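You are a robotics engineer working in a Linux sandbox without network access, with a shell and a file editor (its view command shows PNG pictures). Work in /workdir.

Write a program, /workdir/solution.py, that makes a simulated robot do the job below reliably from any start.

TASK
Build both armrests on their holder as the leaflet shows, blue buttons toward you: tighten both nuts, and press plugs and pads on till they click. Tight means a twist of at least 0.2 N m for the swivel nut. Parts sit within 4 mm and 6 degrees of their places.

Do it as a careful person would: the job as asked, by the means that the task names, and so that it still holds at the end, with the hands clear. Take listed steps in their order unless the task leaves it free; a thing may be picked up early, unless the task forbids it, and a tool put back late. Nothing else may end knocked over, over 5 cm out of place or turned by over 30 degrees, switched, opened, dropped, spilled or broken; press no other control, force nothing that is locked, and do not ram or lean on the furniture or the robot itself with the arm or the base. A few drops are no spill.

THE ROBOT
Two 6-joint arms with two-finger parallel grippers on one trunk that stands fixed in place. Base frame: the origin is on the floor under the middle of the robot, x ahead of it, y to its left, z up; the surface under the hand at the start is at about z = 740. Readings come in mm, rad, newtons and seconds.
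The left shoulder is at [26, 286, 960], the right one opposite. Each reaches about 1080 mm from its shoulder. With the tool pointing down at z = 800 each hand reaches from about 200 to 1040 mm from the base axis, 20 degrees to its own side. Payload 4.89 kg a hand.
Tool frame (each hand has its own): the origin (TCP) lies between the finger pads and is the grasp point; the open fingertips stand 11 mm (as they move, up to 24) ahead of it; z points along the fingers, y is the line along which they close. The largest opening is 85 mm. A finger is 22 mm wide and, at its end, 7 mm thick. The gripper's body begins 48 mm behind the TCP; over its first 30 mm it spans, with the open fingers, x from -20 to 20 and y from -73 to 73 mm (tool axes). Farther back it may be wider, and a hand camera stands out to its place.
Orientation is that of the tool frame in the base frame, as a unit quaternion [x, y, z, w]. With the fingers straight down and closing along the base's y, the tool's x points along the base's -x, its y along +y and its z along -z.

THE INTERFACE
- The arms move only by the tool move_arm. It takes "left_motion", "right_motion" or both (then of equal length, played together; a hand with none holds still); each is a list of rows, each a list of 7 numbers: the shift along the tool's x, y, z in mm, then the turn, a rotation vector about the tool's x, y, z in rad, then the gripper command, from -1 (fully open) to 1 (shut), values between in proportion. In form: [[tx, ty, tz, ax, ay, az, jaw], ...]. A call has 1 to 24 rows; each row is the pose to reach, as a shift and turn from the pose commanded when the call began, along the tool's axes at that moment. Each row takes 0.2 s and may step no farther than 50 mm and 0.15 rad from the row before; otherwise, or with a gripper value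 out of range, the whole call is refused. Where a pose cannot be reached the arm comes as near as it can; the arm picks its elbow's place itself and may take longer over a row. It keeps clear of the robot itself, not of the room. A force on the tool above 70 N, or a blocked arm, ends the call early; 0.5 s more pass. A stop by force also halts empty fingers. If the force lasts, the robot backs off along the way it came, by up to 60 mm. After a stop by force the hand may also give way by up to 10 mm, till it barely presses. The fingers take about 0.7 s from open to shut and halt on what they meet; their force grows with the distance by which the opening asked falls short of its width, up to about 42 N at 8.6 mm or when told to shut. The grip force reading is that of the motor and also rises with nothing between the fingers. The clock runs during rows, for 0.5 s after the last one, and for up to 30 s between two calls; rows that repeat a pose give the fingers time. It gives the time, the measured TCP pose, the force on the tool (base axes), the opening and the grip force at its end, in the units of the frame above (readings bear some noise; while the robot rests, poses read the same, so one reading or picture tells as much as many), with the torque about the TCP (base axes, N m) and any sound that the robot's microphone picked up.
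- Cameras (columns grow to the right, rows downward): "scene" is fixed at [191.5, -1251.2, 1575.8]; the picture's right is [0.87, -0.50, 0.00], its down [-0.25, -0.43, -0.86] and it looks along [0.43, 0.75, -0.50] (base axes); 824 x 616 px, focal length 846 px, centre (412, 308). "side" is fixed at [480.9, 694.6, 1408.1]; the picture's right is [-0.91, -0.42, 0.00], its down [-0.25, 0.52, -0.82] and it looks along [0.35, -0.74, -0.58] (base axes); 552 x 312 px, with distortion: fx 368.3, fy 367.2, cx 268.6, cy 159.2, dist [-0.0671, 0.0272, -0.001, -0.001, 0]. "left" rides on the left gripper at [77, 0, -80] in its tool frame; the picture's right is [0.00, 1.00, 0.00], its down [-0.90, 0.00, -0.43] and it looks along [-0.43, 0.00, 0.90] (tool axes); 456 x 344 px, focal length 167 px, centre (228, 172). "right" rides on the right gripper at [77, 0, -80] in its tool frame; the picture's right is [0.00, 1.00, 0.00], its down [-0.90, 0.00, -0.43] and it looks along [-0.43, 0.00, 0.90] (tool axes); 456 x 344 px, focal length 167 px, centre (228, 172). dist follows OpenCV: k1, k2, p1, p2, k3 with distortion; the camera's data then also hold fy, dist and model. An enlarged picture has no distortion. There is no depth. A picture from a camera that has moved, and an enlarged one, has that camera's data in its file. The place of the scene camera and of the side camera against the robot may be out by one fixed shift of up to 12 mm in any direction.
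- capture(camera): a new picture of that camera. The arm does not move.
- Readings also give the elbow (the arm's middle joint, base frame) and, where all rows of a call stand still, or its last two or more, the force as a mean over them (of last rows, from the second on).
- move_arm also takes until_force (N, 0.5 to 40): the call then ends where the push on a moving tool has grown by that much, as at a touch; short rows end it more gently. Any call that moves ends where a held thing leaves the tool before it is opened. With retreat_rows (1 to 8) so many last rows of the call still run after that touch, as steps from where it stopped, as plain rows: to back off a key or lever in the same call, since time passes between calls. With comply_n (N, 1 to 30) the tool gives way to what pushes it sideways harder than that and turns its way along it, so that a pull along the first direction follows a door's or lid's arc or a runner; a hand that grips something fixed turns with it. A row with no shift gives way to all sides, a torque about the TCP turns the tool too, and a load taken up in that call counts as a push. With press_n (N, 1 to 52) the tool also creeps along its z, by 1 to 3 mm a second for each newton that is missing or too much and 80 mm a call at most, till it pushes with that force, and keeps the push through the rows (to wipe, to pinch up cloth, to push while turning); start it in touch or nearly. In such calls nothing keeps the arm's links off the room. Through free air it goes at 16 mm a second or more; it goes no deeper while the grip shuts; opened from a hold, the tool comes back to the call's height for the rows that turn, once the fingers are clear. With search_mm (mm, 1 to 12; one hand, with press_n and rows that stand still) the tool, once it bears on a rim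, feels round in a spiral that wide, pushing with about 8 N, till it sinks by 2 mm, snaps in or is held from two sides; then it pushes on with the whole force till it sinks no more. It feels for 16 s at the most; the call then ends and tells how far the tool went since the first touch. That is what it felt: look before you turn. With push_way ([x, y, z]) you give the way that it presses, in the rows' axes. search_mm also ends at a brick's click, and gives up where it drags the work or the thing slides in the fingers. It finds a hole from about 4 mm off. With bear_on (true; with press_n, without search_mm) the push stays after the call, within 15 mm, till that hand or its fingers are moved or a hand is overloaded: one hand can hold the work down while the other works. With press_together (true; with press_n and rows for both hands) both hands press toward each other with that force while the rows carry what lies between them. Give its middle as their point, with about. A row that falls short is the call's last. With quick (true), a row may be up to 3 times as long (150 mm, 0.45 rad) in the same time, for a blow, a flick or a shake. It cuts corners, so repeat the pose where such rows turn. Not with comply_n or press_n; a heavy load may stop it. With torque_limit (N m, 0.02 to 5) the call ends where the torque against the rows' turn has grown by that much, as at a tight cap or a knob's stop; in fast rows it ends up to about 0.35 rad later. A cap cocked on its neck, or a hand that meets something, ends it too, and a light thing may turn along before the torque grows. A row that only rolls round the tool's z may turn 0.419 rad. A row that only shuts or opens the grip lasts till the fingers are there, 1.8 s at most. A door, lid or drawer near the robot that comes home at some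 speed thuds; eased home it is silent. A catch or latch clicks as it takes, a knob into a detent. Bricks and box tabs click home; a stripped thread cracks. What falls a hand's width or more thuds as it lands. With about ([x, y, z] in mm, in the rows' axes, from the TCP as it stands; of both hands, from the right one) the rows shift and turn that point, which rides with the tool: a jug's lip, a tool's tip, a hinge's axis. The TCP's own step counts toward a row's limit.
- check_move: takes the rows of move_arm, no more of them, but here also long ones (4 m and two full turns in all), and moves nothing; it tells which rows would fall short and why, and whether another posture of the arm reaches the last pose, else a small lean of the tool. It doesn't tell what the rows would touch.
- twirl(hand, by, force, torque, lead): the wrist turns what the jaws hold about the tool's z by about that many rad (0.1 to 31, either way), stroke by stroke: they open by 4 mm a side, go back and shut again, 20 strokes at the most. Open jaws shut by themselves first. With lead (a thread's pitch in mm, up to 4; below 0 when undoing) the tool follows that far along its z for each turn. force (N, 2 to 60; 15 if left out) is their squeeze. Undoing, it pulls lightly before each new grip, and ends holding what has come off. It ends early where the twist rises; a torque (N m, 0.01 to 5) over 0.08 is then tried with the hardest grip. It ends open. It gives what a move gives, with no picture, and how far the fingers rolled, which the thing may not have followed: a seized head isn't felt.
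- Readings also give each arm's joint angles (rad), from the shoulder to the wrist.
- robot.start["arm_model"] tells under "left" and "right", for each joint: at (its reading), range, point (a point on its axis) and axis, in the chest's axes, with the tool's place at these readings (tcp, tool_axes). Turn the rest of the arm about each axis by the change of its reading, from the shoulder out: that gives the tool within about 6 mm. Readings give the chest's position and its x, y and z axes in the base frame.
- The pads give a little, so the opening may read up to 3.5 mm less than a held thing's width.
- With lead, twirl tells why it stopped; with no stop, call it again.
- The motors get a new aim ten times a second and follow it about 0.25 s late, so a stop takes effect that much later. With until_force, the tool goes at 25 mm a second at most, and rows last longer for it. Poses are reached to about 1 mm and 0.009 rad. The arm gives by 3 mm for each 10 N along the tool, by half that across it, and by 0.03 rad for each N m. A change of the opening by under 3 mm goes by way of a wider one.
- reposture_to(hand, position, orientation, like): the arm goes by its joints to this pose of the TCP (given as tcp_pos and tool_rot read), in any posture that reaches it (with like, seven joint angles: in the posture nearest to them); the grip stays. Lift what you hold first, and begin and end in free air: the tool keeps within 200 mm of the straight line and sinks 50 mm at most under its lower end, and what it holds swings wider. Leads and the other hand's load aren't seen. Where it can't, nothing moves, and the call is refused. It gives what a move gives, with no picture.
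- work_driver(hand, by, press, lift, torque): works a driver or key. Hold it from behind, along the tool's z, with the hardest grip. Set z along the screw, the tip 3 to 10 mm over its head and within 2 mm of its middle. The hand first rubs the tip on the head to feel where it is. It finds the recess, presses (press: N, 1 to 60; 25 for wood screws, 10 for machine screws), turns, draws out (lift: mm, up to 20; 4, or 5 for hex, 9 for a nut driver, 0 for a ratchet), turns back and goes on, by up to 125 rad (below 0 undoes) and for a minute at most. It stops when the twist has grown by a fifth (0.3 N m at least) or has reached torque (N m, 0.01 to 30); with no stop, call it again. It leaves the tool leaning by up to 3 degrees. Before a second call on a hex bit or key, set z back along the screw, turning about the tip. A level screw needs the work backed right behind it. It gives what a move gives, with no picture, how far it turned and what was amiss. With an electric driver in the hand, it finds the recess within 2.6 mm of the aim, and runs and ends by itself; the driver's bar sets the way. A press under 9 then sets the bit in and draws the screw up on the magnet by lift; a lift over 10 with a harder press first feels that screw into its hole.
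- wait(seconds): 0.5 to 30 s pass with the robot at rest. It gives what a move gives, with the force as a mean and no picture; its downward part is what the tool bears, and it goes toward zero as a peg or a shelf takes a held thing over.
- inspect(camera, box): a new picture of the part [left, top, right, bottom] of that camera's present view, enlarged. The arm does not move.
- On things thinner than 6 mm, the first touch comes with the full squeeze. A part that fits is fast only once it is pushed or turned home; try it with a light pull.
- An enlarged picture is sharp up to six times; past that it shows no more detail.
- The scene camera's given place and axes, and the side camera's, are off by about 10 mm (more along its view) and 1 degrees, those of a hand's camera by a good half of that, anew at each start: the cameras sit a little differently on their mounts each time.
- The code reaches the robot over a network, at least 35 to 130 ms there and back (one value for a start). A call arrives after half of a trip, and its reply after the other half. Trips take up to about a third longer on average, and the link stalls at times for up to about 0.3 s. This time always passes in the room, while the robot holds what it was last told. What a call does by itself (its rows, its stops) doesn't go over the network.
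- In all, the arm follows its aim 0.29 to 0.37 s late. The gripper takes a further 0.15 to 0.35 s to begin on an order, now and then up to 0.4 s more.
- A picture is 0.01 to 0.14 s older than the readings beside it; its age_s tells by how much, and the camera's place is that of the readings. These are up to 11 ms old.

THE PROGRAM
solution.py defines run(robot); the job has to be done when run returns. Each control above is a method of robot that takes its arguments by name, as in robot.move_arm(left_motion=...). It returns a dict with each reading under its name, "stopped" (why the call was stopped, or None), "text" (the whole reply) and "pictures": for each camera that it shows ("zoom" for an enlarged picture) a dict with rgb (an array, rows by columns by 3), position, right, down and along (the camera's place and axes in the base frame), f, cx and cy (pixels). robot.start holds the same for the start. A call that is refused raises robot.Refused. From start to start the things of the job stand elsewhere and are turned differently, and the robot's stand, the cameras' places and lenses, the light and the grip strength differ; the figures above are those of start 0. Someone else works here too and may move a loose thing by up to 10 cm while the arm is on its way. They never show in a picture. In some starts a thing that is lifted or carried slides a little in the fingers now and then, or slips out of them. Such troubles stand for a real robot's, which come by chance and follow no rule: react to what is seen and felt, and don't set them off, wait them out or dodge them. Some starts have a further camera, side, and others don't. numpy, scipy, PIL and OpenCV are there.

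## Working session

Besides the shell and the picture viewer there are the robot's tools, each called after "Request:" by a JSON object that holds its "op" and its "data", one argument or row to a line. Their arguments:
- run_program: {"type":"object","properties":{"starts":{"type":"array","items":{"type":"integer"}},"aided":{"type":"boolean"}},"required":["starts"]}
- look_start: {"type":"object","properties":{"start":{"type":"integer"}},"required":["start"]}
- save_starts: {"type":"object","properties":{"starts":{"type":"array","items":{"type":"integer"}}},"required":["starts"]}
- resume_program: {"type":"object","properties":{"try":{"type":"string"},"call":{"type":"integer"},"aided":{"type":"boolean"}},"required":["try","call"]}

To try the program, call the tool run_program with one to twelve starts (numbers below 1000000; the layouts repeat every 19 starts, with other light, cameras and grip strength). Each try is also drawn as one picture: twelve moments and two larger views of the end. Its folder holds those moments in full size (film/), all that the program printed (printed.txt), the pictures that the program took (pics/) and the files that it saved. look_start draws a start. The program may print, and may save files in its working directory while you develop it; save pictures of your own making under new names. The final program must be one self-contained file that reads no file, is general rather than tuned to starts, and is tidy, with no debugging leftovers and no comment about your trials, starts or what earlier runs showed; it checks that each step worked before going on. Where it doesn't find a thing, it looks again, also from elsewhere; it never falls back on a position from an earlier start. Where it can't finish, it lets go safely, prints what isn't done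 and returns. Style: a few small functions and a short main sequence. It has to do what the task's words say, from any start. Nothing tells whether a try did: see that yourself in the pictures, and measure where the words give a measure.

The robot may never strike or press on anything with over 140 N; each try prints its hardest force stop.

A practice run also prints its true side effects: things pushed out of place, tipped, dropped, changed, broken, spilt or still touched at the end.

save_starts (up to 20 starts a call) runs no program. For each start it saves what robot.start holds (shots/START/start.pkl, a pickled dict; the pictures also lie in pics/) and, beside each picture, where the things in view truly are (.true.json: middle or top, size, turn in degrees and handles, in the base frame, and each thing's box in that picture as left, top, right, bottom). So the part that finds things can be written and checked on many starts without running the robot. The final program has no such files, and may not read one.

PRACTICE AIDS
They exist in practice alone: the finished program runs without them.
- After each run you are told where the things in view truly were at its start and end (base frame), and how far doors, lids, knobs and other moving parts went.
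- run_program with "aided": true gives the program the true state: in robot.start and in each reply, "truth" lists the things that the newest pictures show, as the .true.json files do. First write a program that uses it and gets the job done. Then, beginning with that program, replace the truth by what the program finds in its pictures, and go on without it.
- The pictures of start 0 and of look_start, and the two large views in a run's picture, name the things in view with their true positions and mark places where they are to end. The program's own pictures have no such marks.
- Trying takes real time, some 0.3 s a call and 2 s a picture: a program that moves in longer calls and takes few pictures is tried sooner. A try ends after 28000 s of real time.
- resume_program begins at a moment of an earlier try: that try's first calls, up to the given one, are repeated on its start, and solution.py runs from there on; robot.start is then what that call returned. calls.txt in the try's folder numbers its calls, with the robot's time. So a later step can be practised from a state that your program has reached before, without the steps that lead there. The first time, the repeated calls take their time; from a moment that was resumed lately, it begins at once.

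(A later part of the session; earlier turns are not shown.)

```bash
cd /workdir; cat src/h_job.py
```

```text
# ---------------------------------------------------------------- handling parts

PECKS = [[(0, 0), (-0.8, 0), (0.8, 0), (-1.6, 0), (1.6, 0)], [(0, 0), (0, 1.5), (0, -1.5), (-2.5, 0), (2.5, 0)],
         [(0, 0), (-1.3, 1.3), (-1.3, -1.3), (1.3, 1.3), (1.3, -1.3)]]
SLIDES = [pose(z=depth) for depth in (0, 4, 8, 14, 20, 27)]
SWINGS = [pose(5), pose(-5), pose(pitch=9), pose(pitch=-9), pose(pitch=20), pose(pitch=-20), pose(roll=6), pose(roll=-6)]
CLICKING = "plug", "pad"


def close_view(arm, name, T):
    return arm.view(apply(T, SHAPES[name].middle), max(45, 1.1 * SHAPES[name].radius + 12))


def lower(arm, goal, step, force):
    """Goes down to the goal or till the tool touches, and gives the height that is left."""
    arm.go(raised(goal, -2), step, until_force=force)
    return arm.T[2, 3] - goal[2, 3]


def line_up(arm, goal, point):
    """Repeats a move till the point, given in the tool's frame, is right over its aim."""
    for _ in range(5):
        if not arm.go(goal, 10, until_force=10) or norm((apply(arm.T, point) - apply(goal, point))[:2]) < 0.6:
            return


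def holds(arm, move):
    return arm.opening == 0 and -5 < arm.width - move.width < 3


def check_hold(arm, move):
    if not holds(arm, move):
        raise Setback(f"the {move.thing.name} is not in the fingers")


def withdraw(arm, opening):
    arm.grip(opening)
    arm.go(within_reach(arm.side, backed(arm.aim)), 20)


def take(bench, move):
    """Looks closely at the part, and grips it."""
    arm, thing = bench.arms[move.side], move.thing
    travel(bench, arm, backed(thing.T @ move.pick), move.width + SLACK)
    view = close_view(arm, thing.name, thing.T)
    T, score = fit([view], thing.name, thing.T, spread(thing.name, thing.T, 5), (16, 10, 6, 4, 2.5, 1.5, 1.5))
    if score < 0.13 or (norm(T - thing.T) > 3 and likeness(view, thing.name, T) < 0.22):
        bench.loose.remove(thing)
        raise Setback(f"the {thing.name} is not where it was")
    thing.T, goal = T, T @ move.pick
    if gaps(arm.side, sweep(arm.side, arm.aim, goal), arm.opening, bench.things()).min() < -1.5:
        raise Setback(f"the hand has no room at the {thing.name}")
    bench.touched = True
    arm.go(backed(goal, 0.4), 10, until_force=8)
    if not arm.go(goal, 3, until_force=8) and norm(arm.T[:3, 3] - goal[:3, 3]) > 3.5:
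        raise Setback(f"the hand met something over the {thing.name}")
    move.first_grasp = move.grasp = move.grasp @ pose(*(inv(goal) @ arm.T)[:3, 3] * [1, 0, 1])
    arm.grip(0)
    if arm.width > 6 and not is_upright(thing.T):
        move.width = arm.width
    check_hold(arm, move)


def carry(bench, move, goal):
    """Takes the held part to that pose."""
    arm = bench.arms[move.side]
    legs = move.way(arm.aim, goal @ move.grasp, bench.things())
    arrived = legs and arm.follow(legs, 25, rest=2)
    check_hold(arm, move)
    if not arrived:
        raise Setback(f"the way of the {move.thing.name} is not clear")


def measure_grasp(arm, move, doubt=0.05):
    """Finds how the part sits in the fingers; that it slid down or swung there is believed if it fits better by the doubt."""
    plumb = arm.T @ pose(pitch=np.degrees(np.arctan2(-arm.T[2, 0], -arm.T[2, 2])))
    name, held = move.thing.name, inv(plumb) @ arm.T @ inv(move.first_grasp)
    view = close_view(arm, name, plumb @ held)

    def rated(start, sigma, handicap):
        x, score = refine(lambda x: [(view, SHAPES[name], plumb @ pose(*x) @ start @ held)], sigma, (10, 6, 4, 2.5, 1.5, 1.5))
        return score - handicap, pose(*x) @ start

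    guesses = [rated(pose(), (1.5, 1, 0.15, 0.5, 0.2, 0.2), 0)]
    guesses += [rated(start, (0.2, 1, 4, 0.5, 0.5, 0.2), doubt) for start in SLIDES]
    guesses += [rated(start, (4, 1, 4, 1, 6, 2), doubt * (4 if stands(move.thing) else 1)) for start in SLIDES + SWINGS]
    slip = max(guesses, key=lambda guess: guess[0])[1]
    move.grasp = inv(plumb @ pose(y=-slip[1, 3]) @ slip @ held) @ arm.T


def set_down(bench, move, goal):
    arm = bench.arms[move.side]
    carry(bench, move, raised(goal, 20))
    measure_grasp(arm, move)
    arm.go(raised(goal, 8) @ move.grasp, 10, until_force=8)
    height = lower(arm, goal @ move.grasp, 2, 5)
    check_hold(arm, move)
    if height > (5 if stands(move.thing) and is_upright(goal) else 15):
        raise Setback(f"something lies under the {move.thing.name}")
    withdraw(arm, move.width + SLACK)
    move.thing.T = goal


@contextmanager
def holding(bench, move):
    """Grips a part for what follows; after a setback it goes back to where it was, or counts as lost."""
    arm = bench.arms[move.side]
    try:
        take(bench, move)
        yield arm
    except TROUBLES:
        bench.failures[move.label] += 1
        if holds(arm, move):
            with suppress(*TROUBLES):
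                set_down(bench, move, move.thing.T)
        if holds(arm, move):
            lower(arm, raised(arm.aim, TABLE - move.grasp[2, 3].clip(-5, 0) - arm.aim[2, 3]), 4, 6)
        if arm.opening == 0 and move.thing in bench.loose:
            bench.loose.remove(move.thing)
        withdraw(arm, max(arm.width, move.width) + SLACK * (arm.opening == 0))
        raise


def restage(bench, move):
    stood = stands(move.thing)
    with holding(bench, move):
        set_down(bench, move, move.goal)
    if not stood:
        bench.loose.remove(move.thing)
        examine(bench, move.thing.name, move.thing.middle)
        bench.failures[move.label] += not all(map(stands, bench.loose[-1:]))


def shove(bench, thing):
    """Pushes a part out of a place where no hand can grip it."""
    found = shoving(thing, bench.things())
    if not found:
        bench.loose.remove(thing)
        raise Setback(f"the hands can't get at the {thing.name}")
    side, start, end = found
    arm = bench.arms[side]
    travel(bench, arm, backed(start), 0)
    bench.touched = True
    if arm.go(backed(start, 0.4), 10, until_force=8) and arm.go(start, 3, until_force=8):
        arm.go(end, 5, until_force=12)
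    pushed = (arm.T - start)[:3, 3] * [0.9, 0.9, 0]
    withdraw(arm, 0)
    bench.loose.remove(thing)
    examine(bench, thing.name, thing.middle + pushed)


def press(arm, force):
    """Presses straight down, and tells whether something clicked."""
    arm.play([arm.aim] * 8, press_n=force, push_way=(-arm.aim[2, :3]).tolist())
    return "snap" in arm.heard or "click" in arm.heard


def enter(arm, move, goal):
    """Brings the held part down on what is to take it, and tells whether it went on."""
    kind, tool = KINDS[move.thing.name], goal @ move.grasp
    mouth = kind.entry - kind.drop
    line_up(arm, raised(tool, mouth + 4), inv(move.grasp)[:3, 3])
    height = lower(arm, raised(tool, max(mouth - 6, 0)), 1.5, 5) + max(mouth - 6, 0)
    if move.thing.name == "plug":
        press(arm, 25)
        height = arm.T[2, 3] - tool[2, 3]
    check_hold(arm, move)
    if height > mouth - 3:
        arm.go(raised(arm.aim, mouth + 4 - height), 10)
    return height <= mouth - 3


def slide_home(arm, move, goal):
    """Lowers a part that has gone on all the way, easing it where it sticks."""
    for turn in (0, 0, 1.5, -1.5, 3, -3):
        tool = goal @ pose(yaw=turn) @ move.grasp
        if arm.T[2, 3] - tool[2, 3] < 1.5 or lower(arm, tool, 4, 10) < 3:
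            return True
        check_hold(arm, move)
        goal = pose(*(arm.T @ inv(move.grasp) - goal)[:2, 3].clip(-1, 1)) @ goal
    return False


def on_rim(arm, move):
    """Whether the tool has come to rest just where the part, had it not slid, would meet the rim."""
    kind = KINDS[move.thing.name]
    return abs((arm.T - move.goal @ move.first_grasp)[2, 3] - (kind.entry - kind.drop)) < 1.8


def square_up(bench, arm, T):
    """Turns the held top of an armrest back within its play, till it is square with the holder."""
    local, axis = inv(bench.fixed["holder"].T) @ T, pose(*T[:3, 3])
    arm.go(axis @ pose(yaw=-np.degrees(np.arctan(local[1, 0] / local[0, 0]))) @ inv(axis) @ arm.aim, torque_limit=0.8)


def put_on(bench, move, side):
    """Takes a part to its seat, feels it on, and lets it go there."""
    name, kind = move.thing.name, KINDS[move.thing.name]
    over = raised(move.goal, kind.entry - kind.drop + 20)
    with holding(bench, move) as arm:
        for pecks, doubt in zip(PECKS, (0.05, 0.015, 0.1)):
            carry(bench, move, over)
            measure_grasp(arm, move, doubt)
            arm.go(over @ move.grasp, 10, until_force=10)
            arm.heard = ""
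            goal = next((goal for goal in (pose(*peck) @ move.goal for peck in pecks) if enter(arm, move, goal)), None)
            if goal is not None and (name in CLICKING or slide_home(arm, move, goal) and not on_rim(arm, move)):
                break
        else:
            raise Setback(f"the {name} does not go on")
        if name in CLICKING and any("snap" in arm.heard or press(arm, force) for force in (20, 30)):
            bench.fastened.add(move.thing)
        if name == "pad":
            square_up(bench, arm, move.goal)
        move.thing.T = raised(move.goal, -kind.drop)
        bench.loose.remove(move.thing)
        bench.built[name, side] = move.thing
        withdraw(arm, move.width + SLACK)


# ---------------------------------------------------------------- the job

def plan_step(bench, thing, side, things):
    kind = KINDS[thing.name]
    goals = alike(thing.name, raised(bench.seat(thing.name, side), kind.drop))
    return plan(thing, goals, things, bench.failures, kind.entry - kind.drop + 20)


def make_room(bench, name):
    """Sets aside parts that are awkward to fetch now, or that the growing armrests would box in."""
    order, holder = list(KINDS), bench.fixed["holder"]
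    for step, side in product(range(order.index(name), len(order)), (-1, 1)):
        thing = bench.due(order[step]).get(side)
        if thing and (thing, side) not in bench.vetted and (thing.name == name or norm(thing.middle - holder.middle) < 330):
            future = [*bench.fixed.values(), *(other for other in bench.loose if order.index(other.name) >= step)]
            future += [Thing(part, bench.seat(part, s)) for s in (1, -1) for part in order[:step + (s != side)]]
            move = plan_step(bench, thing, side, future)
            boxed_in = not move or (step > max(order.index(name), order.index("sleeve")) and behind(holder, thing.middle, side))
            awkward = boxed_in or move.cost > 23
            aside = awkward and restaging(thing, bench.things(), bench.failures, side)
            if aside and (boxed_in or aside.cost < move.cost):
                restage(bench, aside)
            elif aside or not awkward:
                bench.vetted.add((thing, side))


def set_aside(bench, part, side):
    """Takes the part to a free spot, or else a neighbour that hinders this; failing that, it pushes the part."""
    things = bench.things()
    near = [thing for thing in bench.loose if 0 < norm(thing.middle - part.middle) < SHAPES[thing.name].radius + 90]
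    near.sort(key=lambda thing: clearance(part.middle[None], [thing]))
    move = restaging(part, things, bench.failures, side) or plucking(part, things, bench.failures, side)
    if near and not move and (restaging(part, [thing for thing in things if thing not in near], bench.failures, side)
                              or not shoving(part, things)):
        move = next(filter(None, (restaging(thing, things, bench.failures, side) for thing in near)), None)
    if move:
        restage(bench, move)
    else:
        shove(bench, part)


def next_move(bench, name, side):
    """The move that takes a part of that name to its seat, once fallen parts are stood up and nothing hinders it."""
    for _ in range(8):
        if bench.missing():
            raise Setback(f"a {bench.missing()[0]} is missing")
        fallen = [thing for thing in bench.loose if not stands(thing)]
        if fallen:
            set_aside(bench, fallen[0], bench.nearest_arm(fallen[0].middle).side)
            continue
        make_room(bench, name)
        part = bench.due(name)[side]
        move = plan_step(bench, part, side, bench.things())
        if move:
            return move
        set_aside(bench, part, side)
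    raise Setback(f"the {name} is still out of reach")


def from_on_top(side, point):
    """The tool's pose that points straight down at the point, with the wrist in the middle of its range."""
    T = pose(*point, 0, 180)
    return pose(*point, posture(side, T)[1], 180)


def press_home(bench, thing, side):
    arm = bench.arms[side]
    goal = from_on_top(side, thing.middle + [0, 0, SHAPES[thing.name].half[2] + fingertip(0)])
    travel(bench, arm, raised(goal, 30), 0)
    arm.heard = ""
    height = lower(arm, goal, 2, 5)
    clicked = press(arm, 35)
    withdraw(arm, 20)
    if not clicked and height > 1.5:
        raise Setback(f"the {thing.name} does not click")


def tighten(bench, thing, side):
    arm = bench.arms[side]
    goal = from_on_top(side, thing.T[:3, 3] + [0, 0, 3.5 + fingertip(25.5)])
    travel(bench, arm, raised(goal, 30), 40)
    line_up(arm, raised(goal, 12), np.zeros(3))
    lower(arm, raised(goal, 2), 3, 8)
    for _ in range(6):
        stopped = arm.read(arm.call("twirl", hand=arm.name, by=31, torque=0.35, lead=1.25))["stopped"] or ""
        arm.aim = arm.T
        if stopped:
            break
    withdraw(arm, 42)
    slipped_at = re.search(r"slip, at about ([\d.]+) N m", stopped)
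    tight = "rose to the torque" in stopped or (slipped_at and float(slipped_at[1]) > 0.25)
    thing.T = raised(bench.seat("nut", side), -6.5 if tight else -3.5)
    if not tight:
        raise Setback("the nut is not tight yet")


def inspect(bench, name, side, least=0.1):
    """Checks that a part sits in its place, and measures what the next part is lined up with."""
    order, thing = list(KINDS), bench.built[name, side]
    base = thing if name == order[-1] else bench.built[KINDS[order[order.index(name) + 1]].base, side]
    big = max(thing, base, key=lambda part: SHAPES[part.name].radius)
    radius, reaches = SHAPES[big.name].radius, (10, 6, 4, 2.5, 1.5, 1.5)

    def refit(part, rise):
        starts = pose(), pose(4), pose(-4), pose(z=rise), pose(z=-rise)
        return max((fit(views, part.name, start @ part.T, spread(part.name, part.T, 4, rise), reaches) for start in starts),
                   key=lambda guess: guess[1])[0]

    for distance, angles in ((200, ((60, 20), (-60, 20))), (280, ((0, 30), (80, 15), (-80, 15)))):
        views = look(bench, bench.arms[side], big.middle, distance + radius, max(45, radius + 10), angles)
        if len(views) > 1:
            T = refit(thing, 4)
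            off, score = twist(inv(thing.T) @ T), np.mean([likeness(view, name, T) for view in views])
            if score > least and norm(off[:2]) < 7 and abs(off[2]) < 4.5 and abs(off[5]) < 0.2:
                base.T = refit(base, 0)
                return
    del bench.built[name, side]
    cocked = [thing.T @ pose(yaw=yaw) @ pose(-4.5, 0, 8, 0, 40) @ pose(yaw=-yaw) for yaw in range(0, 360, 90)]
    examine(bench, name, thing.middle, cocked)
    raise Setback(f"the {name} is not in its place")


def build(bench, name, side):
    """One step of the leaflet for one armrest; it takes up again where a setback left it."""
    if (name, side) not in bench.built:
        put_on(bench, next_move(bench, name, side), side)
    inspect(bench, name, side)
    thing = bench.built[name, side]
    if name in (*CLICKING, "nut") and thing not in bench.fastened:
        (tighten if name == "nut" else press_home)(bench, thing, side)
        bench.fastened.add(thing)
        inspect(bench, name, side)


def take_bearings(bench, name, side):
    """Finds out how things stand after a setback; a part that was lost over its seat may have fallen into it."""
    point = max(bench.arms.values(), key=lambda arm: norm(arm.T - parked(arm))).T[:3, 3]
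    seat = bench.seat(name, side)
    if name in bench.missing() and (name, side) not in bench.built and norm((point - seat[:3, 3])[:2]) < 130:
        bench.built[name, side] = Thing(name, seat)
        with suppress(Setback):
            inspect(bench, name, side, least=0.17)
    look_again(bench, point)


def persist(bench, name, side):
    for attempt in range(10):
        try:
            if attempt:
                take_bearings(bench, name, side)
                if bench.missing():
                    break
            return build(bench, name, side)
        except TROUBLES as setback:
            print(f"Looking again: {setback}.")
    raise Setback(f"a {bench.missing()[0]} is not to be found" if bench.missing() else f"the {name} has failed too often")


def run(robot):
    bench = Bench(robot)
    steps = [(name, side) for name in KINDS for side in (-1, 1)]
    try:
        find_holder(bench)
        take_stock(bench)
        while steps:
            persist(bench, *steps[0])
            steps.pop(0)
    except TROUBLES as setback:
        print(f"Stopped: {setback}. Not done:", ", ".join(f"{bench.arms[side].name} {name}" for name, side in steps))
    for arm in bench.arms.values():
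        with suppress(Setback):
            park(bench, arm)
```

```bash
cd /workdir; cp final.py /tmp/final_pre027.py; cat src/b_parts.py src/c_view.py src/g_bench.py
```

```text
SHAPES = dict(
    holder=Shape([block(0, 11.2, 100, 254, 6)] + [block(11.2, 26, 8, y=y, bevel=2) for y in (-65, -37, 37, 65)],
                 [ring(12, 8.2, x=x, y=y) for x in (-39, 39) for y in (-116, 116)]),
    leaflet=Shape([[ring(0, 200, 420, 0.1, x=100), ring(257, 0.4, 420, 0.1, x=148.5)]]),
    column=Shape([block(0, 9, 49.8, 90.8, 7, y=-26.5), block(9, 112, 40.2, 19.7, 3.3, bevel=2.3)],
                 [ring(112, 34.8, 14.6, 0.1), ring(9, 9.1, y=-30), ring(9, 9.1, y=-58)]),
    collar=Shape([block(0, 15.3, 57.5, 33.7, 9.7)], [ring(15.3, 43.2, 21.2, 0.1)]),
    plug=Shape([block(9.7, 21, 44.8, 22.9, 4.1, bevel=2.9), block(0, 9.7, 33.9, 13.8, 1)]),
    sleeve=Shape([block(0, 76, 57, 35.3, 10),
                  [ring(76, 57, 35.3, 10), ring(113.5, 103.4, 45.4, 13.8), ring(122.7, 103.4, 45.4, 13.8)],
                  block(122.7, 162, 8, bevel=1)], [ring(123, 17.6, 17.6, 0.1, x=-36.8)]),
    latch=Shape([block(1.2, 18.8, 15.7, 15.7, 1.3), block(18.8, 27, 7.9, bevel=1.4)]),
    disc=Shape([block(0.4, 7.1, 40)], [ring(7.1, 8.9)]),
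    plate=Shape([block(0.3, 9.3, 149.3, 47.4, 14.6)] + [block(9.3, 18.3, 10, x=x, bevel=1.6) for x in (-60, 60)],
                [ring(z, 8.8, x=x) for x in (-37, 0, 37) for z in (0.3, 9.3)]),
    spacer=Shape([block(0, 7.3, 22, bevel=0.6)], [ring(7.3, 10.4)]),
    nut=Shape([block(4.3, 13.7, 25.7, bevel=1.4), block(0, 4.3, 18.4)], [ring(13.7, 8.6), ring(13.7, 12.1), ring(0, 8.6)]),
    pad=Shape([[ring(z, 215 - 2 * inset, 57 - 2 * inset, 25 - inset) for z, inset in ((1, 0), (23.5, 0), (28, 3.5), (31.5, 11))]],
              [ring(0.9, 10.5, x=-60), ring(0.9, 10.5, x=60), ring(0.9, 30, 30, 0.1)], sharp=False),
)


@dataclass
class Kind:
    """What is known of a kind of part besides its shape."""
    turns: int      # how many turns about its upright axis leave it looking the same
    tint: tuple     # lightness, redness and yellowness against the table
    base: str       # the part that it is lined up with
    height: float   # of its underside over the table, once in place
    entry: float    # how far it sinks from the first touch
    pinches: tuple  # x and z of the point pinched, turn of the closing line, width, depth of the fingertips
    falls: tuple    # pitch and roll of the ways in which it may lie besides upright
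    drop: float = 0.0   # how far over its place the fingers have to let it go
    ahead: float = 0.0  # its place along x, from the armrest's axis


ROUND = 24
SIDES = ((0, 90), (0, -90), (90, 0), (-90, 0))
KINDS = dict(
    column=Kind(1, (-0.65, 0, 0), "holder", 12, 14,
                ((0, 90, 0, 20, 16), (0, 90, 90, 40, 16), (0, 52, 0, 20, 12), (0, 52, 90, 40, 10)),
                ((93, 0), (-93, 0), (0, -95), (0, 121))),
    collar=Kind(2, (-0.4, 0, 0), "column", 22, 102, ((0, 8, 0, 34, 5), (0, 8, 90, 58, 5)), SIDES[::2], drop=34),
    plug=Kind(2, (0.3, 0, 0), "column", 114, 10, ((0, 15, 0, 23, 4.5), (0, 15, 90, 45, 4.5), (0, 12, 90, 45, 2.5)),
              (*SIDES[::2], (0, 65), (61, 0), (0, 180))),
    sleeve=Kind(1, (-0.6, 0, 0), "plug", 38, 97,
                ((0, 116, 0, 46, 18), (0, 55, 0, 35.5, 10), (0, 30, 90, 57.5, 10), (0, 144, 0, 8, 10), (0, 144, 90, 8, 10)),
                ((0, 92.6), (0, -92.6), (101.6, 0), (-101.6, 0))),
    latch=Kind(4, (-0.4, 0.43, 0.42), "sleeve", 149.5, 12.5, ((0, 14, 0, 16, 3.5), (0, 14, 90, 16, 3.5)), SIDES[:1],
               drop=3.5, ahead=-37),
    disc=Kind(ROUND, (0.25, 0, 0), "sleeve", 162, 38, ((0, 6, 0, 40, 4.5),), SIDES[:1]),
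    plate=Kind(2, (-0.2, 0, -0.04), "sleeve", 170, 30,
               (*((x, 7, 0, 48, 5.5) for x in (0, -30, 30)), *((x, 14.5, 90, 10, 4) for x in (-60, 60))),
               ((0, 180), (0, 157), (0, 90))),
    spacer=Kind(ROUND, (-0.2, 0.17, 0.55), "plate", 180, 20, ((0, 6, 0, 22, 4.5),), SIDES[:1]),
    nut=Kind(ROUND, (-0.45, 0.62, 0.09), "plate", 194.5, 5.5, ((0, 10, 0, 25.5, 5.5), (0, 7, 0, 25.5, 3)), ((0, 50), (0, 90), (0, 180))),
    pad=Kind(2, (-0.75, 0, 0), "plate", 180, 9.5,
             tuple((x, z, 0, 58, depth) for x in (0, -40, 40) for z, depth in ((14, 10), (21, 7))), ((0, 180), (0, 90))),
)


@dataclass(eq=False)
class Thing:
    name: str
    T: np.ndarray

    @property
    def middle(self):
        return apply(self.T, SHAPES[self.name].middle)


# ---------------------------------------------------------------- seeing

def edge_field(rgb):
    """Edge strength, with the edge's direction doubled, as two channels."""
    rgb = rgb.astype(np.float32)
    grey = rgb.mean(2, keepdims=True)
    smooth = cv2.GaussianBlur(grey + 2 * (rgb - grey), (0, 0), 0.8)
    Z = ((cv2.Scharr(smooth, -1, 1, 0) + 1j * cv2.Scharr(smooth, -1, 0, 1)) ** 2).mean(-1) / 1024
    Z /= (cv2.GaussianBlur(grey, (0, 0), 8) + 30) ** 2
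    Z /= (np.abs(Z) + 0.02 ** 2) ** 0.8
    Z = np.dstack([Z.real, Z.imag]).astype(np.float32)
    return 2.5 * (Z - cv2.GaussianBlur(Z, (0, 0), 3))


def doubled(normal):
    return np.c_[normal[:, 0] ** 2 - normal[:, 1] ** 2, 2 * normal[:, 0] * normal[:, 1]]


class View:
    """A picture and its camera's pose, corrected by the camera's mount."""

    def __init__(self, picture, mount):
        axes = np.array([picture["right"], picture["down"], picture["along"]]).T
        self.given = placed(picture["position"], Rotation.from_matrix(axes))
        self.T = self.given @ mount
        self.focal, self.centre = picture["f"], np.array([picture["cx"], picture["cy"]]) - 0.5
        self.rgb = np.asarray(picture["rgb"])
        self.field, self.unknown = edge_field(self.rgb), np.ones(self.rgb.shape[:2], np.uint8)

    def project(self, points, T=np.eye(4)):
        q = apply(inv(self.T) @ T, points)
        return self.centre + self.focal * q[..., :2] / np.maximum(q[..., 2:], 1)

    def holds(self, pixels):
        return ((pixels > 3) & (pixels < np.array(self.rgb.shape[1::-1]) - 4)).all(-1)

    def shows(self, name, T):
        return self.holds(self.project(SHAPES[name].skin, T)).mean() > 0.3

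    def explain(self, thing):
        """Wipes out the edges of a known thing; of the leaflet, its drawings too."""
        shape = SHAPES[thing.name]
        pixels = self.project(shape.points[shape.visible((inv(thing.T) @ self.T)[:3, 3])], thing.T).round().astype(np.int32)
        if thing.name == "leaflet":
            cv2.fillConvexPoly(self.unknown, cv2.convexHull(pixels), 0)
            cv2.polylines(self.unknown, [cv2.convexHull(pixels)], True, 0, 11)
        for pixel in pixels[self.holds(pixels)].tolist():
            cv2.circle(self.unknown, pixel, 2, 0, -1)
        self.field *= self.unknown[..., None]

    def crop(self, T, area):
        """Wipes out the rim of the table, whose area is given in the frame T, and what lies well beyond it."""
        pixels = np.indices(self.unknown.shape)[::-1].transpose(1, 2, 0)
        rays = np.dstack([(pixels - self.centre) / self.focal, np.ones(self.unknown.shape)]) @ self.T[:3, :3].T
        points = apply(inv(T), self.T[:3, 3] + rays * (TABLE - self.T[2, 3]) / rays[..., 2:].clip(None, -0.01))[..., :2]
        beyond = np.maximum(area[0] - points, points - area[1]).max(-1)
        self.unknown *= (beyond < 0) | ((beyond > 16) & (beyond < 75))
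        self.field *= self.unknown[..., None]

    def match(self, shape, T, reach):
        """For the shape's visible edge points: the nearest picture edge, its normal, a weight and its strength."""
        seen = shape.visible((inv(T) @ self.T)[:3, 3])
        points = shape.points[seen]
        pixels = self.project(points, T)
        along = self.project(points + shape.tangent[seen], T) - pixels
        normal = unit(along) @ [[0, 1], [-1, 0]]
        steps = np.arange(-reach - 1, reach + 1.01, 0.2)
        probes = (pixels + steps[:, None, None] * normal).astype(np.float32)
        samples = cv2.remap(self.field, probes, None, cv2.INTER_LINEAR) if len(seen) else probes
        edge = (samples * doubled(normal)).sum(-1)
        peak = (edge[1:-1] > edge[:-2]) & (edge[1:-1] >= edge[2:])
        edge = edge[1:-1] * peak * np.exp(-0.5 * (steps[1:-1, None] / reach) ** 2)
        weight = shape.weight[seen] * norm(along, axis=1) * self.holds(pixels) / 3
        return points, pixels + steps[edge.argmax(0) + 1, None] * normal, normal, weight, edge.max(0).clip(0, 1)


def refine(scene, sigma, reaches):
    """Fits x, of prior spread sigma, so that the (view, shape, pose) of scene(x) lie on the pictures' edges."""
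    sigma = np.array(sigma, float)
    x, free = np.zeros(len(sigma)), np.flatnonzero(sigma)
    for reach in reaches:
        found = [view.match(shape, T, reach) for view, shape, T in scene(x)]

        def misfit(x):
            return np.concatenate([((view.project(points, T) - pixels) * normal).sum(1)
                                   for (view, _, T), (points, pixels, normal, _, _) in zip(scene(x), found)])

        length, strength = (np.concatenate([match[k] for match in found]) for k in (3, 4))
        error = misfit(x)
        slope = np.array([(misfit(x + d) - error) / 0.01 for d in 0.01 * np.eye(len(x))[free]])
        step, prior = np.zeros(len(free)), sigma[free] ** -2
        for _ in range(5):
            weighted = slope * length * strength / (1 + ((error + step @ slope) / (0.4 * reach)) ** 2)
            step = -np.linalg.solve(weighted @ slope.T + np.diag(prior), weighted @ error + prior * x[free])
        x[free] += step
    return x, length @ strength / (length.sum() + 1e-9)


def fit(views, name, T, sigma, reaches=(6, 4, 2.5, 1.5, 1.5)):
    """Refines a thing's pose by shifts and turns in the base's axes; gives it with a score."""
    shape = SHAPES[name]
    pivot = pose(*apply(T, shape.middle))
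    local = inv(pivot) @ T
    x, score = refine(lambda x: [(view, shape, pivot @ pose(*x) @ local) for view in views], sigma, reaches)
    return pivot @ pose(*x) @ local, score


def from_above(views, corner, size, cell, z):
    """The views' edges, laid on a level grid at height z and averaged."""
    total, count = np.zeros((*size, 2), np.float32), np.full(size, 0.3, np.float32)
    grid = np.dstack([corner + cell * np.indices(size)[::-1].transpose(1, 2, 0), np.full(size, z)])
    for view in views:
        pixels = view.project(grid).astype(np.float32)
        inside = view.holds(pixels)
        if inside.any():
            box = tuple(slice(i.min(), i.max() + 1) for i in np.nonzero(inside))
            blur = 0.4 * cell * view.focal / max(view.T[2, 3] - z, 50)
            flat = cv2.remap(cv2.GaussianBlur(view.rgb, (0, 0), blur), pixels[box], None, cv2.INTER_LINEAR,
                             borderMode=cv2.BORDER_REPLICATE)
            unknown = cv2.remap(cv2.erode(view.unknown, None, iterations=int(2.5 * blur)), pixels[box], None, cv2.INTER_NEAREST)
            total[box] += edge_field(flat) * (inside[box] * unknown)[..., None]
            count += inside
    return total / count[..., None]


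def candidates(views, name, groups, area, number):
    """The poses in the area at which the thing's outline, seen from above, matches best: that number of them, and
    the best in each group of its ways to lie."""
    shape, found = SHAPES[name], []
    cell = np.clip(shape.radius / 16, 1.5, 5)
    rim = int(shape.radius / cell) + 2
    rows, columns = ((area[1] - area[0])[::-1] / cell).astype(int)
    level = lru_cache(None)(lambda k: from_above(views, area[0] - rim * cell, (rows + 2 * rim, columns + 2 * rim),
                                                 cell, TABLE + 2 * cell * k))
    strength = lru_cache(None)(lambda k, turn: level(k) @ np.float32([np.cos(turn * np.pi / 6), np.sin(turn * np.pi / 6)]))
    for rests in groups:
        best, which = np.zeros((rows, columns), np.float32), np.zeros((rows, columns), int)
        for index, rest in enumerate(rests):
            seen = shape.visible(apply(inv(rest), [0, 0, 3000]))
            along = shape.tangent[seen] @ rest[:2, :3].T
            weight = np.cumsum(shape.weight[seen] * norm(along, axis=1))
            picks = np.searchsorted(weight, (np.arange(80) + 0.5) / 80 * weight[-1])
            total = np.zeros_like(best)
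            for (x, y, z), (u, v) in zip(apply(rest, shape.points[seen[picks]]), along[picks]):
                edges = strength(round((z - TABLE) / (2 * cell)), round(np.arctan2(u, -v) * 12 / np.pi) % 12)
                total += edges[rim + round(y / cell):, rim + round(x / cell):][:rows, :columns]
            which[total > best] = index
            best = np.maximum(best, total)
        peaks = sorted(map(tuple, np.argwhere((best == maximum_filter(best, 11)) & (best > 0))), key=lambda peak: -best[peak])
        found += [(-best[peak], rank, pose(*(area[0] + cell * np.array(peak[::-1]))) @ rests[which[peak]])
                  for rank, peak in enumerate(peaks[:number])]
    found.sort(key=lambda guess: guess[0])
    return [T for k, (_, rank, T) in enumerate(found) if k < number or rank == 0]


def colour(view, name, T):
    """A thing's lightness, redness and yellowness against the table around it."""
    mask = np.zeros(view.rgb.shape[:2], np.uint8)
    cv2.fillConvexPoly(mask, cv2.convexHull(view.project(SHAPES[name].solids[0][2], T).round().astype(np.int32)), 1)
    if not 0 < mask.mean() < 0.9:
        return np.zeros(3)
    inside, around = (np.log(view.rgb[where][::3] + 20.0) @ [[1 / 3, 1, 0], [1 / 3, -1, 1], [1 / 3, 0, -1]]
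                      for where in (mask > 0, cv2.dilate(mask, np.ones((141, 141))) > mask))
    around = around[around[:, 0] > np.percentile(around[:, 0], 92) - 0.45]
    return np.median(inside, 0) - np.r_[np.median(around[:, 0]), np.percentile(around[:, 1:], 25, axis=0)]


# ---------------------------------------------------------------- looking about

SPOTS = np.array([(x, y, 0) for k, y in enumerate(range(-520, 521, 260)) for x in (-260, -20, 220)[::(-1) ** k]])
SEARCH_ORDER = "pad", "sleeve", "column", "collar", "disc", "nut", "spacer", "latch", "plug", "plate"
SOCKETED = "latch", "plug"  # these go into hollows that the shapes leave out


class Bench:
    """The two arms, and what is known of the things on the table."""

    def __init__(self, robot):
        self.arms = {1: Arm(robot, "left", 1), -1: Arm(robot, "right", -1)}
        self.fixed, self.loose, self.built = {}, [], {}
        self.vetted, self.fastened, self.failures = set(), set(), Counter()
        self.touched = False

    def things(self):
        return [*self.fixed.values(), *self.loose, *self.built.values()]

    def missing(self):
        return [name for name in SEARCH_ORDER if sum(thing.name == name for thing in self.things()) < 2]

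    def due(self, name):
        """Which loose part of that name goes to which side."""
        parts = sorted((thing for thing in self.loose if thing.name == name), key=lambda thing: thing.middle[1])
        return dict(zip((side for side in (-1, 1) if (name, side) not in self.built), parts))

    def tilts(self, name):
        """The ways in which a part may lie: all stand upright till the robot has touched one."""
        return UPRIGHT + KINDS[name].falls * self.touched

    def nearest_arm(self, point):
        return self.arms[1 if point[1] > 0 else -1]

    def ledges(self, point, radius):
        """The heights over the table of the faces on which a part may lie that close to the point."""
        near = [thing for thing in (self.fixed["holder"], *self.built.values())
                if norm((thing.middle - point)[:2]) < norm(SHAPES[thing.name].half[:2]) + radius]
        return sorted({0} | {round(thing.T[2, 3] + z - TABLE) for thing in near for z in SHAPES[thing.name].ledges})

    def seat(self, name, side):
        """A part's place in the armrest of that side, lined up with its base as that was last seen."""
        kind, holder = KINDS[name], self.fixed["holder"].T
        base = inv(holder) @ self.built[kind.base, side].T if (kind.base, side) in self.built else pose(y=95 * side)
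        yaw = np.degrees(np.arctan(base[1, 0] / base[0, 0])) + 180 * (name == "column" and side < 0)
        return holder @ pose(*base[:2, 3], kind.height, yaw) @ pose(x=kind.ahead)


def drive(bench, arm, goal):
    legs = route(arm.side, arm.aim, goal, arm.opening, bench.things())
    if not (legs and arm.follow(legs, rest=2)):
        raise Setback("the arm's way is not clear")


def parked(arm):
    return pose(420, 500 * arm.side, 1080, 0, 180)


def park(bench, arm):
    if norm(arm.aim - parked(arm)) > 10:
        drive(bench, arm, parked(arm))


def travel(bench, arm, goal, opening=None):
    """Takes an empty hand to the goal, once the other arm has made room."""
    park(bench, bench.arms[-arm.side])
    if opening is not None:
        arm.opening = min(arm.opening, opening)
    drive(bench, arm, goal)
    if opening is not None and opening > arm.opening:
        arm.grip(opening)


def look(bench, arm, point, distance, radius, angles=((0, -10),)):
    """Views of the point from each (turn, lean) at which the hand has room."""
    views = []
    for angle in angles:
        goal = sight_pose(arm.side, point, distance, *angle)
        if gaps(arm.side, goal[None], arm.opening, bench.things()).min() > 15:
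            travel(bench, arm, goal)
            views.append(arm.view(point, radius))
    return views


def calibrate(bench, arm, T):
    """Fits the camera's mount and the holder's pose together; gives that pose and a score."""
    views = look(bench, arm, T[:3, 3], 340, 140, ((0, 30, 5), (80, 0, 15), (0, -20, 15), (-80, 0, 10)))
    views += look(bench, arm, T[:3, 3], 600, 140, ((0, 10, 5),))

    def attempt(mount):
        def scene(x):
            for view in views:
                view.T = view.given @ mount @ pose(*x[:6])
            return [(view, SHAPES["holder"], T @ pose(*x[6:])) for view in views]

        x, score = refine(scene, (4, 4, 4, 1, 1, 1, 10, 10, 0.3, 3), (20, 14, 9, 6, 4, 2.5, 1.5, 1.5))
        return mount @ pose(*x[:6]), T @ pose(x[6], x[7], 0, x[9]), score

    arm.mount, T, score = max(map(attempt, (pose(), pose(7, 7), pose(7, -7), pose(-7, 7), pose(-7, -7))), key=lambda guess: guess[2])
    return T, score


def find_holder(bench):
    """Finds the holder and calibrates both hand cameras on it."""
    turned = [pose(z=TABLE, yaw=yaw) for yaw in range(-90, 90, 5)]
    for x, y in ((800, -50), (800, 50), (750, -250), (750, 200), (600, -50)):
        arm = bench.nearest_arm((x, y))
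        view, = look(bench, arm, np.array([x, y, TABLE]), 520, 220)
        guesses = [fit([view], "holder", T, (5, 5, 0, 3), (4, 3, 2, 1.5))
                   for T in candidates([view], "holder", [turned], np.array([[x - 200.0, y - 250], [x + 200, y + 250]]), 5)]
        T, _ = max(guesses, key=lambda guess: guess[1] * (colour(view, "holder", guess[0])[2] > 0.06))
        T, score = calibrate(bench, arm, T)
        if score > 0.3:
            other, score = calibrate(bench, bench.arms[-arm.side], T)
            if score > 0.3 and norm(T - other) < 2.5:
                bench.fixed["holder"] = Thing("holder", between(T, other, 0.5))
                return
    raise Setback("the holder is not to be found")


def survey(bench, spots):
    """Views of spots on the table, which are given in the holder's frame."""
    points = apply(bench.fixed["holder"].T, spots)
    return [view for point in points for view in look(bench, bench.nearest_arm(point), point, 480, 200)]


def explain(views, things):
    for view, thing in product(views, things):
        view.explain(thing)


def explain_all(bench, views):
    """Leaves only those edges in the views that lie on the table and belong to nothing known."""
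    explain(views, bench.things())
    for view in views:
        view.crop(bench.fixed["holder"].T, WORKTOP)


def examine(bench, name, point, hints=()):
    """Looks from three sides for a part that lies near the point in any way, and notes it if it is there."""
    shape, things = SHAPES[name], bench.things()
    span = max(45, 0.8 * shape.radius)
    views = look(bench, bench.nearest_arm(point), point, 300 + shape.radius, 10 + span + shape.radius, ((0, -10), (70, 20), (-70, 20)))
    explain_all(bench, views)

    def rated(T, rise=0.0, tilt=0.0):
        seeing = [view for view in views if in_sight(view, apply(T, shape.middle), things)]
        if not seeing:
            return 0, T
        T, _ = fit(seeing, name, T, spread(name, T, 4, rise, tilt), (8, 5, 3, 2, 1.5, 1.5))
        score, outline = sum(likeness(view, name, T) for view in seeing) / max(len(seeing), 2 if tilt else 1.4), apply(T, shape.points[::3])
        height, gap = outline[:, 2].min() - TABLE, clearance(outline, things)
        supported = min(height, gap) < 3 and height > -3.5 and gap > (-12 if name in SOCKETED else -3.5)
        return score - 0.04 * bool(tilt) - 0.1 * (not supported), T

    def best(tilts, hints, *free):
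        groups = [group for floor in floors for group in grouped_rests(name, tilts, 6, floor)]
        guesses = candidates(views, name, groups, point[:2] + [[-span], [span]], 8) if views else []
        guesses = sorted((rated(T, *free) for T in [*guesses, *hints]), key=lambda guess: -guess[0])[:4]
        guesses += [rated(T, 8, 10) for _, T in guesses]
        guesses += [rated(twin, *free) for _, T in guesses for twin in twins(name, T) for free in ((), (8, 10))]
        return max(guesses, key=lambda guess: guess[0], default=(0, None))

    floors = [z for z in bench.ledges(point, span) if -25 < point[2] - TABLE - z < shape.radius + 15]
    score, T = best(bench.tilts(name), hints)
    if score < 0.27 and bench.touched:
        score, T = max((score, T), best(LEANING, (), 8, 15), key=lambda guess: guess[0])
    if score > 0.22:
        bench.loose.append(Thing(name, T))


def take_stock(bench):
    """Surveys the table for the leaflet and the parts, the plainest first."""
    views, holder = survey(bench, SPOTS), bench.fixed["holder"]
    explain(views, [holder])
    T, score = find_leaflet(views, holder)
    if score < 0.2:
        T, score = find_leaflet(views + survey(bench, np.array([(300, y, 0) for y in (-200, 0, 200)])), holder)
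    bench.fixed["leaflet"] = Thing("leaflet", T)
    explain(views, [bench.fixed["leaflet"]])
    for least in (0.43, 0.28):
        for name in bench.missing():
            for T, score in search(views, name, UPRIGHT, holder.middle[:2] + 0.94 * WORKTOP)[:4]:
                if name in bench.missing() and score > least and not overlaps(Thing(name, T), bench.things()):
                    bench.loose.append(Thing(name, T))
                    explain(views, bench.loose[-1:])
        explain_all(bench, views)
    if bench.missing():
        update(bench, survey(bench, SPOTS * [1, 0.85, 0] + [80, 130, 0]))


def update(bench, views, area=WORKTOP, floors=(0,)):
    """Forgets the parts that the views show to be gone, and searches the views for those that are missing."""
    for thing in list(bench.loose):
        others = [other for other in bench.things() if other is not thing]
        seeing = [view for view in views if view.holds(view.project(SHAPES[thing.name].skin, thing.T)).all()
                  and in_sight(view, thing.middle, others)]
        if seeing and judge(seeing, thing.name, thing.T)[1] < 0.17:
            bench.loose.remove(thing)
            examine(bench, thing.name, thing.middle, [thing.T])
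    explain_all(bench, views)
    for name, floor in product(bench.missing(), floors):
        if name in bench.missing():
            found = search(views, name, bench.tilts(name), bench.fixed["holder"].middle[:2] + area, floor)
            found = [(T, score) for T, score in found if not overlaps(Thing(name, T), [*bench.loose, *bench.built.values()])]
            for (T, score), least in zip(found, (0.17 if floor else 0.11, 0.17, 0.17)):
                if name in bench.missing() and score > least:
                    examine(bench, name, Thing(name, T).middle, [T])
        explain(views, bench.loose)


def search_armrests(bench):
    """Looks all round the armrests for parts that have fallen on them or on the holder."""
    for side in (-1, 1):
        point = apply(bench.fixed["holder"].T, [0, 95 * side, 70])
        if bench.missing():
            floors = bench.ledges(point, 0)
            views = look(bench, bench.arms[side], point, 380, 170, ((0, -15), (75, 25), (0, 30), (-75, 25)))
            update(bench, views, np.array([[-150, -150], [150, 150]]) + [0, 95 * side], sorted({*floors[:3], *floors[-3:]}))


def look_again(bench, point):
    """Looks over the table round the point, then farther and from elsewhere as long as a part is missing."""
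    here = apply(inv(bench.fixed["holder"].T), point) * [1, 1, 0]
    update(bench, survey(bench, np.array([here, *sorted(SPOTS, key=lambda spot: norm(spot - here))[:3]])))
    if norm(here) < 300:
        search_armrests(bench)
    for spots in (SPOTS, SPOTS * [1, 0.85, 0] + [80, 130, 0], SPOTS * [1, 0.85, 0] - [80, 130, 0]):
        if bench.missing():
            update(bench, survey(bench, spots))
    search_armrests(bench)
```

```bash
cd /workdir; cat src/z_log.py src/z_cock.py src/z_slip.py; cat dev/v.py
```

```text
import pickle, time, traceback, builtins, warnings; warnings.simplefilter('ignore')
np.set_printoptions(precision=1,suppress=True,linewidth=200)
OUT=[]; LAST=[None]; CAP=[4200]; NOW=[0.0,0]; LOG=open('log.txt','w'); BENCH=[]; SHORT=[]
def log(*a): builtins.print(f'{NOW[0]:.0f}#{NOW[1]}',*a,file=LOG,flush=True)
def print(*a): log('!!',*a); SHORT.append(f'{NOW[0]:.0f} '+' '.join(map(str,a))[:150])
def six(T): return np.r_[T[:3,3],Rotation.from_matrix(T[:3,:3]).as_euler('ZYX',degrees=True)]
_view,_read=Arm.view,Arm.read
def _v(self,point,radius):
    v=_view(self,point,radius); NOW[1]+=1; v.n=len(OUT)
    OUT.append(dict(arm=self.name,tag=traceback.extract_stack(limit=4)[0].name,t=NOW[0],rgb=v.rgb,position=v.given[:3,3],right=v.given[:3,0],down=v.given[:3,1],along=v.given[:3,2],f=v.focal,cx=v.centre[0]+.5,cy=v.centre[1]+.5,mount=self.mount,tool=self.T,width=self.width,fits=[]))
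    return v
def _r(self,r):
    if r['t']>CAP[0]: raise RuntimeError('time cap')
    NOW[0]=r['t']; NOW[1]+=hasattr(self,'aim'); _read(self,r); self.r=r
    extra=[l for l in r['text'].split('\n') if l.startswith(('heard','fingers'))]
    st=r.get('stopped') or ''
    if extra or (st and 'as much as was asked' not in st): log('   ',self.name,self.T[:3,3],'w',self.width,st[:170],extra,r.get('stops so far',''))
    return r
Arm.view,Arm.read=_v,_r
def wrap(name,before=None,after=None):
    f=globals()[name]
    def g(*a,**k):
        b=before(*a,**k) if before else None
        r=f(*a,**k)
        if after: after(r,b,*a,**k)
        return r
    globals()[name]=g
def lean(T): return round(np.degrees(np.arccos(-T[2,2].clip(-1,1))))
def mv(m): return f'{m.thing.name} arm{m.side} cost {m.cost:.0f} w{m.width} L{lean(m.thing.T@m.grasp)}/{lean(m.goal@m.grasp)} from {six(m.thing.T)} to {six(m.goal)}'
def note(views,name,T):
    for v in views: OUT[v.n]['fits']=[f for f in OUT[v.n]['fits'] if f[0]!=name][-5:]+[(name,T)]
def caller(): return [s.name for s in traceback.extract_stack(limit=6) if s.name not in('g','caller','<lambda>')]
wrap('calibrate',after=lambda r,b,bench,arm,T:(BENCH.append(bench),log('cal',arm.name,six(r[0])[:4],round(r[1],2),six(arm.mount))))
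wrap('build',lambda bench,n,s:log('==',n,s,f'cpu {time.process_time():.0f}'))
wrap('put_on',lambda bench,m,s:log('put_on',mv(m)))
wrap('restage',lambda bench,m:log('restage',mv(m)))
wrap('take',after=lambda r,b,bench,m:log('  took w',bench.arms[m.side].width,bench.arms[m.side].r[bench.arms[m.side].name+'_finger_force']))
wrap('fit',after=lambda r,b,views,name,T,*a:(note(views,name,r[0]),log('  close',views[0].n,six(inv(T)@r[0])[:4],round(r[1],2))) if a[1:] and a[1][0]==16 else None)
wrap('on_rim',after=lambda r,b,arm,m:r and log('  ON RIM'))
wrap('plucking',after=lambda r,b,*a:r and log('  pluck'))
wrap('measure_grasp',lambda arm,m,*a:m.first_grasp,lambda r,b,arm,m,*a:(OUT[-1]['fits'].append((m.thing.name,arm.T@inv(m.grasp))),log('  held',len(OUT)-1,six(inv(m.grasp)@b),heldtruth(arm,m))))
wrap('enter',after=lambda r,b,arm,m,goal:log('  enter',r,(goal-m.goal)[:2,3],'at',six(pose(*-m.goal[:3,3])@arm.T@inv(m.grasp)@inv(m.goal)@pose(*m.goal[:3,3])),'F',arm.force))
wrap('lower',after=lambda r,b,arm,goal,*a:log('    lower',round(r,1),(arm.T-goal)[:2,3],'F',arm.force,'stop' if arm.r['stopped'] else ''))
wrap('press',after=lambda r,b,arm,f:log('    press',f,r,arm.T[:3,3],'F',arm.force))
wrap('square_up',lambda b,arm,T:arm.T,lambda r,b,bench,arm,T:log('  square',six(arm.T@inv(b))[3:],arm.r[arm.name+'_ft_torque']))
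wrap('likeness',after=lambda r,b,view,name,T:(note([view],name,T),log('  seen',view.n,name,six(T)[:4],round(r,2))) if 'inspect' in caller()[-2:] else None)
wrap('inspect',after=lambda r,b,bench,name,side,**k:log('  inspected',name,k or ''))
def truth(name):
    r=LAST[0]
    return [(np.round(t['centre']).tolist(),np.round(t.get('size',0)).tolist()) for t in r.get('truth',[]) if t['name'].endswith(name)] if r else ''
def heldtruth(arm,m):
    p=Thing(m.thing.name,arm.T@inv(m.grasp)).middle
    return 'err '+str(min((np.array(c)-p for c,_ in truth(m.thing.name)),key=norm,default=''))
def _ex(r,b,bench,name,point):
    new=bench.loose[b:]
    for t in new:
        for o in OUT[-3:]: o['fits'].append((name,t.T))
    log('  examine',len(OUT)-3,name,point.round(),[(six(t.T),t.middle.round()) for t in new],f'cpu {time.process_time():.0f}',truth(name))
wrap('examine',lambda bench,*a:len(bench.loose),lambda r,b,bench,name,point,*a:_ex(r,b,bench,name,point))
wrap('take_stock',after=lambda r,b,bench:log('stock missing',bench.missing(),list(bench.fixed)))
wrap('update',after=lambda r,b,bench,views,*a:log('update',views and views[0].n,len(views),a[1:],'missing',bench.missing(),f'cpu {time.process_time():.0f}'))
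wrap('search',after=lambda r,b,views,name,tilts,*a:log('    search',name,a[1:],[(apply(T,SHAPES[name].middle).round().tolist(),round(float(s),2)) for T,s in r[:3]]) if len(tilts)>1 else None)
wrap('shoving',after=lambda r,b,thing,things:log('shove',thing.name,thing.middle,r and (r[0],six(r[1]),r[2][:3,3])))
_run=run
def run(robot):
    _i=robot.inspect
    def _insp(**k): LAST[0]=_i(**k); return LAST[0]
    class R:
        inspect=staticmethod(_insp)
        def __getattr__(s,n): return getattr(robot0,n)
    robot0,robot=robot,R()
    try: _run(robot)
    except Exception: log(traceback.format_exc()); SHORT.append(traceback.format_exc()[-600:])
    finally:
        log('end',f'cpu {time.process_time():.0f}')
        [o.update(rgb=cv2.imencode('.png',o['rgb'])[1]) for o in OUT]; pickle.dump(OUT,open('views.pkl','wb')); builtins.print('\n'.join([s.replace("Looking again: ","") for s in SHORT[-10:]]))


COCK=[0]; _mg=measure_grasp
def measure_grasp(arm,move,*a):
    _mg(arm,move,*a)
    if move.thing.name=='latch' and a and COCK[0]<2:
        COCK[0]+=1; d=pose(*RNG[0].choice([(4,0),(-4,0),(4,0),(0,4)]),-5.8); log('==== COCK',COCK[0],d[:3,3])
        for g in ('grasp','first_grasp')[:COCK[0]]: setattr(move,g,inv(d@arm.T@inv(getattr(move,g)))@arm.T)


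RNG=[]; DROPS=[0]; _carry=carry
def carry(bench,move,goal):
    arm=bench.arms[move.side]
    if not RNG: RNG.append(np.random.default_rng(int(abs(arm.robot.start['left_tcp_pos'][1])*10+abs(arm.robot.start['right_tcp_pos'][0])*1000)+7))
    rng=RNG[0]
    if DROPS[0]<2 and not hasattr(move,'seen') and rng.random()<(0.03,0.2)[len(bench.built)>=12]:
        legs=move.way(arm.aim,goal@move.grasp,bench.things())
        if legs:
            DROPS[0]+=1; left=40+rng.exponential(260); cut=[]
            for leg in legs:
                s=np.r_[0,np.cumsum(norm(np.diff(leg[:,:3,3],axis=0),axis=1))]
                if left>0: cut.append(leg[s<=left])
                left-=s[-1]
            arm.follow(cut,25,rest=1); log('==== DROP',move.thing.name,six(arm.T@inv(move.grasp)))
            arm.grip(move.width+14); arm.play([arm.aim]); arm.grip(0)
            SHORT.append(f'{NOW[0]:.0f} DROP {move.thing.name}')
    move.seen=1
    _carry(bench,move,goal)
exec(open('/workdir/dev/load.py').read())
# usage: v.py RUN idx... [-raw] [-cN]
args=[a for a in sys.argv[1:] if not a.startswith('-')]; ims=[];lab=[]
for a in args:
    if not a.replace(':','').isdigit(): O=pickle.load(open(glob.glob(f'/workdir/runs/{a}')[0]+'/views.pkl','rb')); continue
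    for i in (range(*map(int,a.split(':'))) if ':' in a else [int(a)]):
        p=O[i]; v=View(p,p['mount']); im=v.rgb.copy()
        if '-raw' not in sys.argv:
            for n,T in p['fits']: draw(v,n,T,im=im)
        ims.append(im); lab.append(f"{i} {p['tag']} {p['t']:.0f}")
cols=next((int(a[2:]) for a in sys.argv if a.startswith('-c')),3)
sheet(ims,'/workdir/pics/a.png',cols,1,lab)
```

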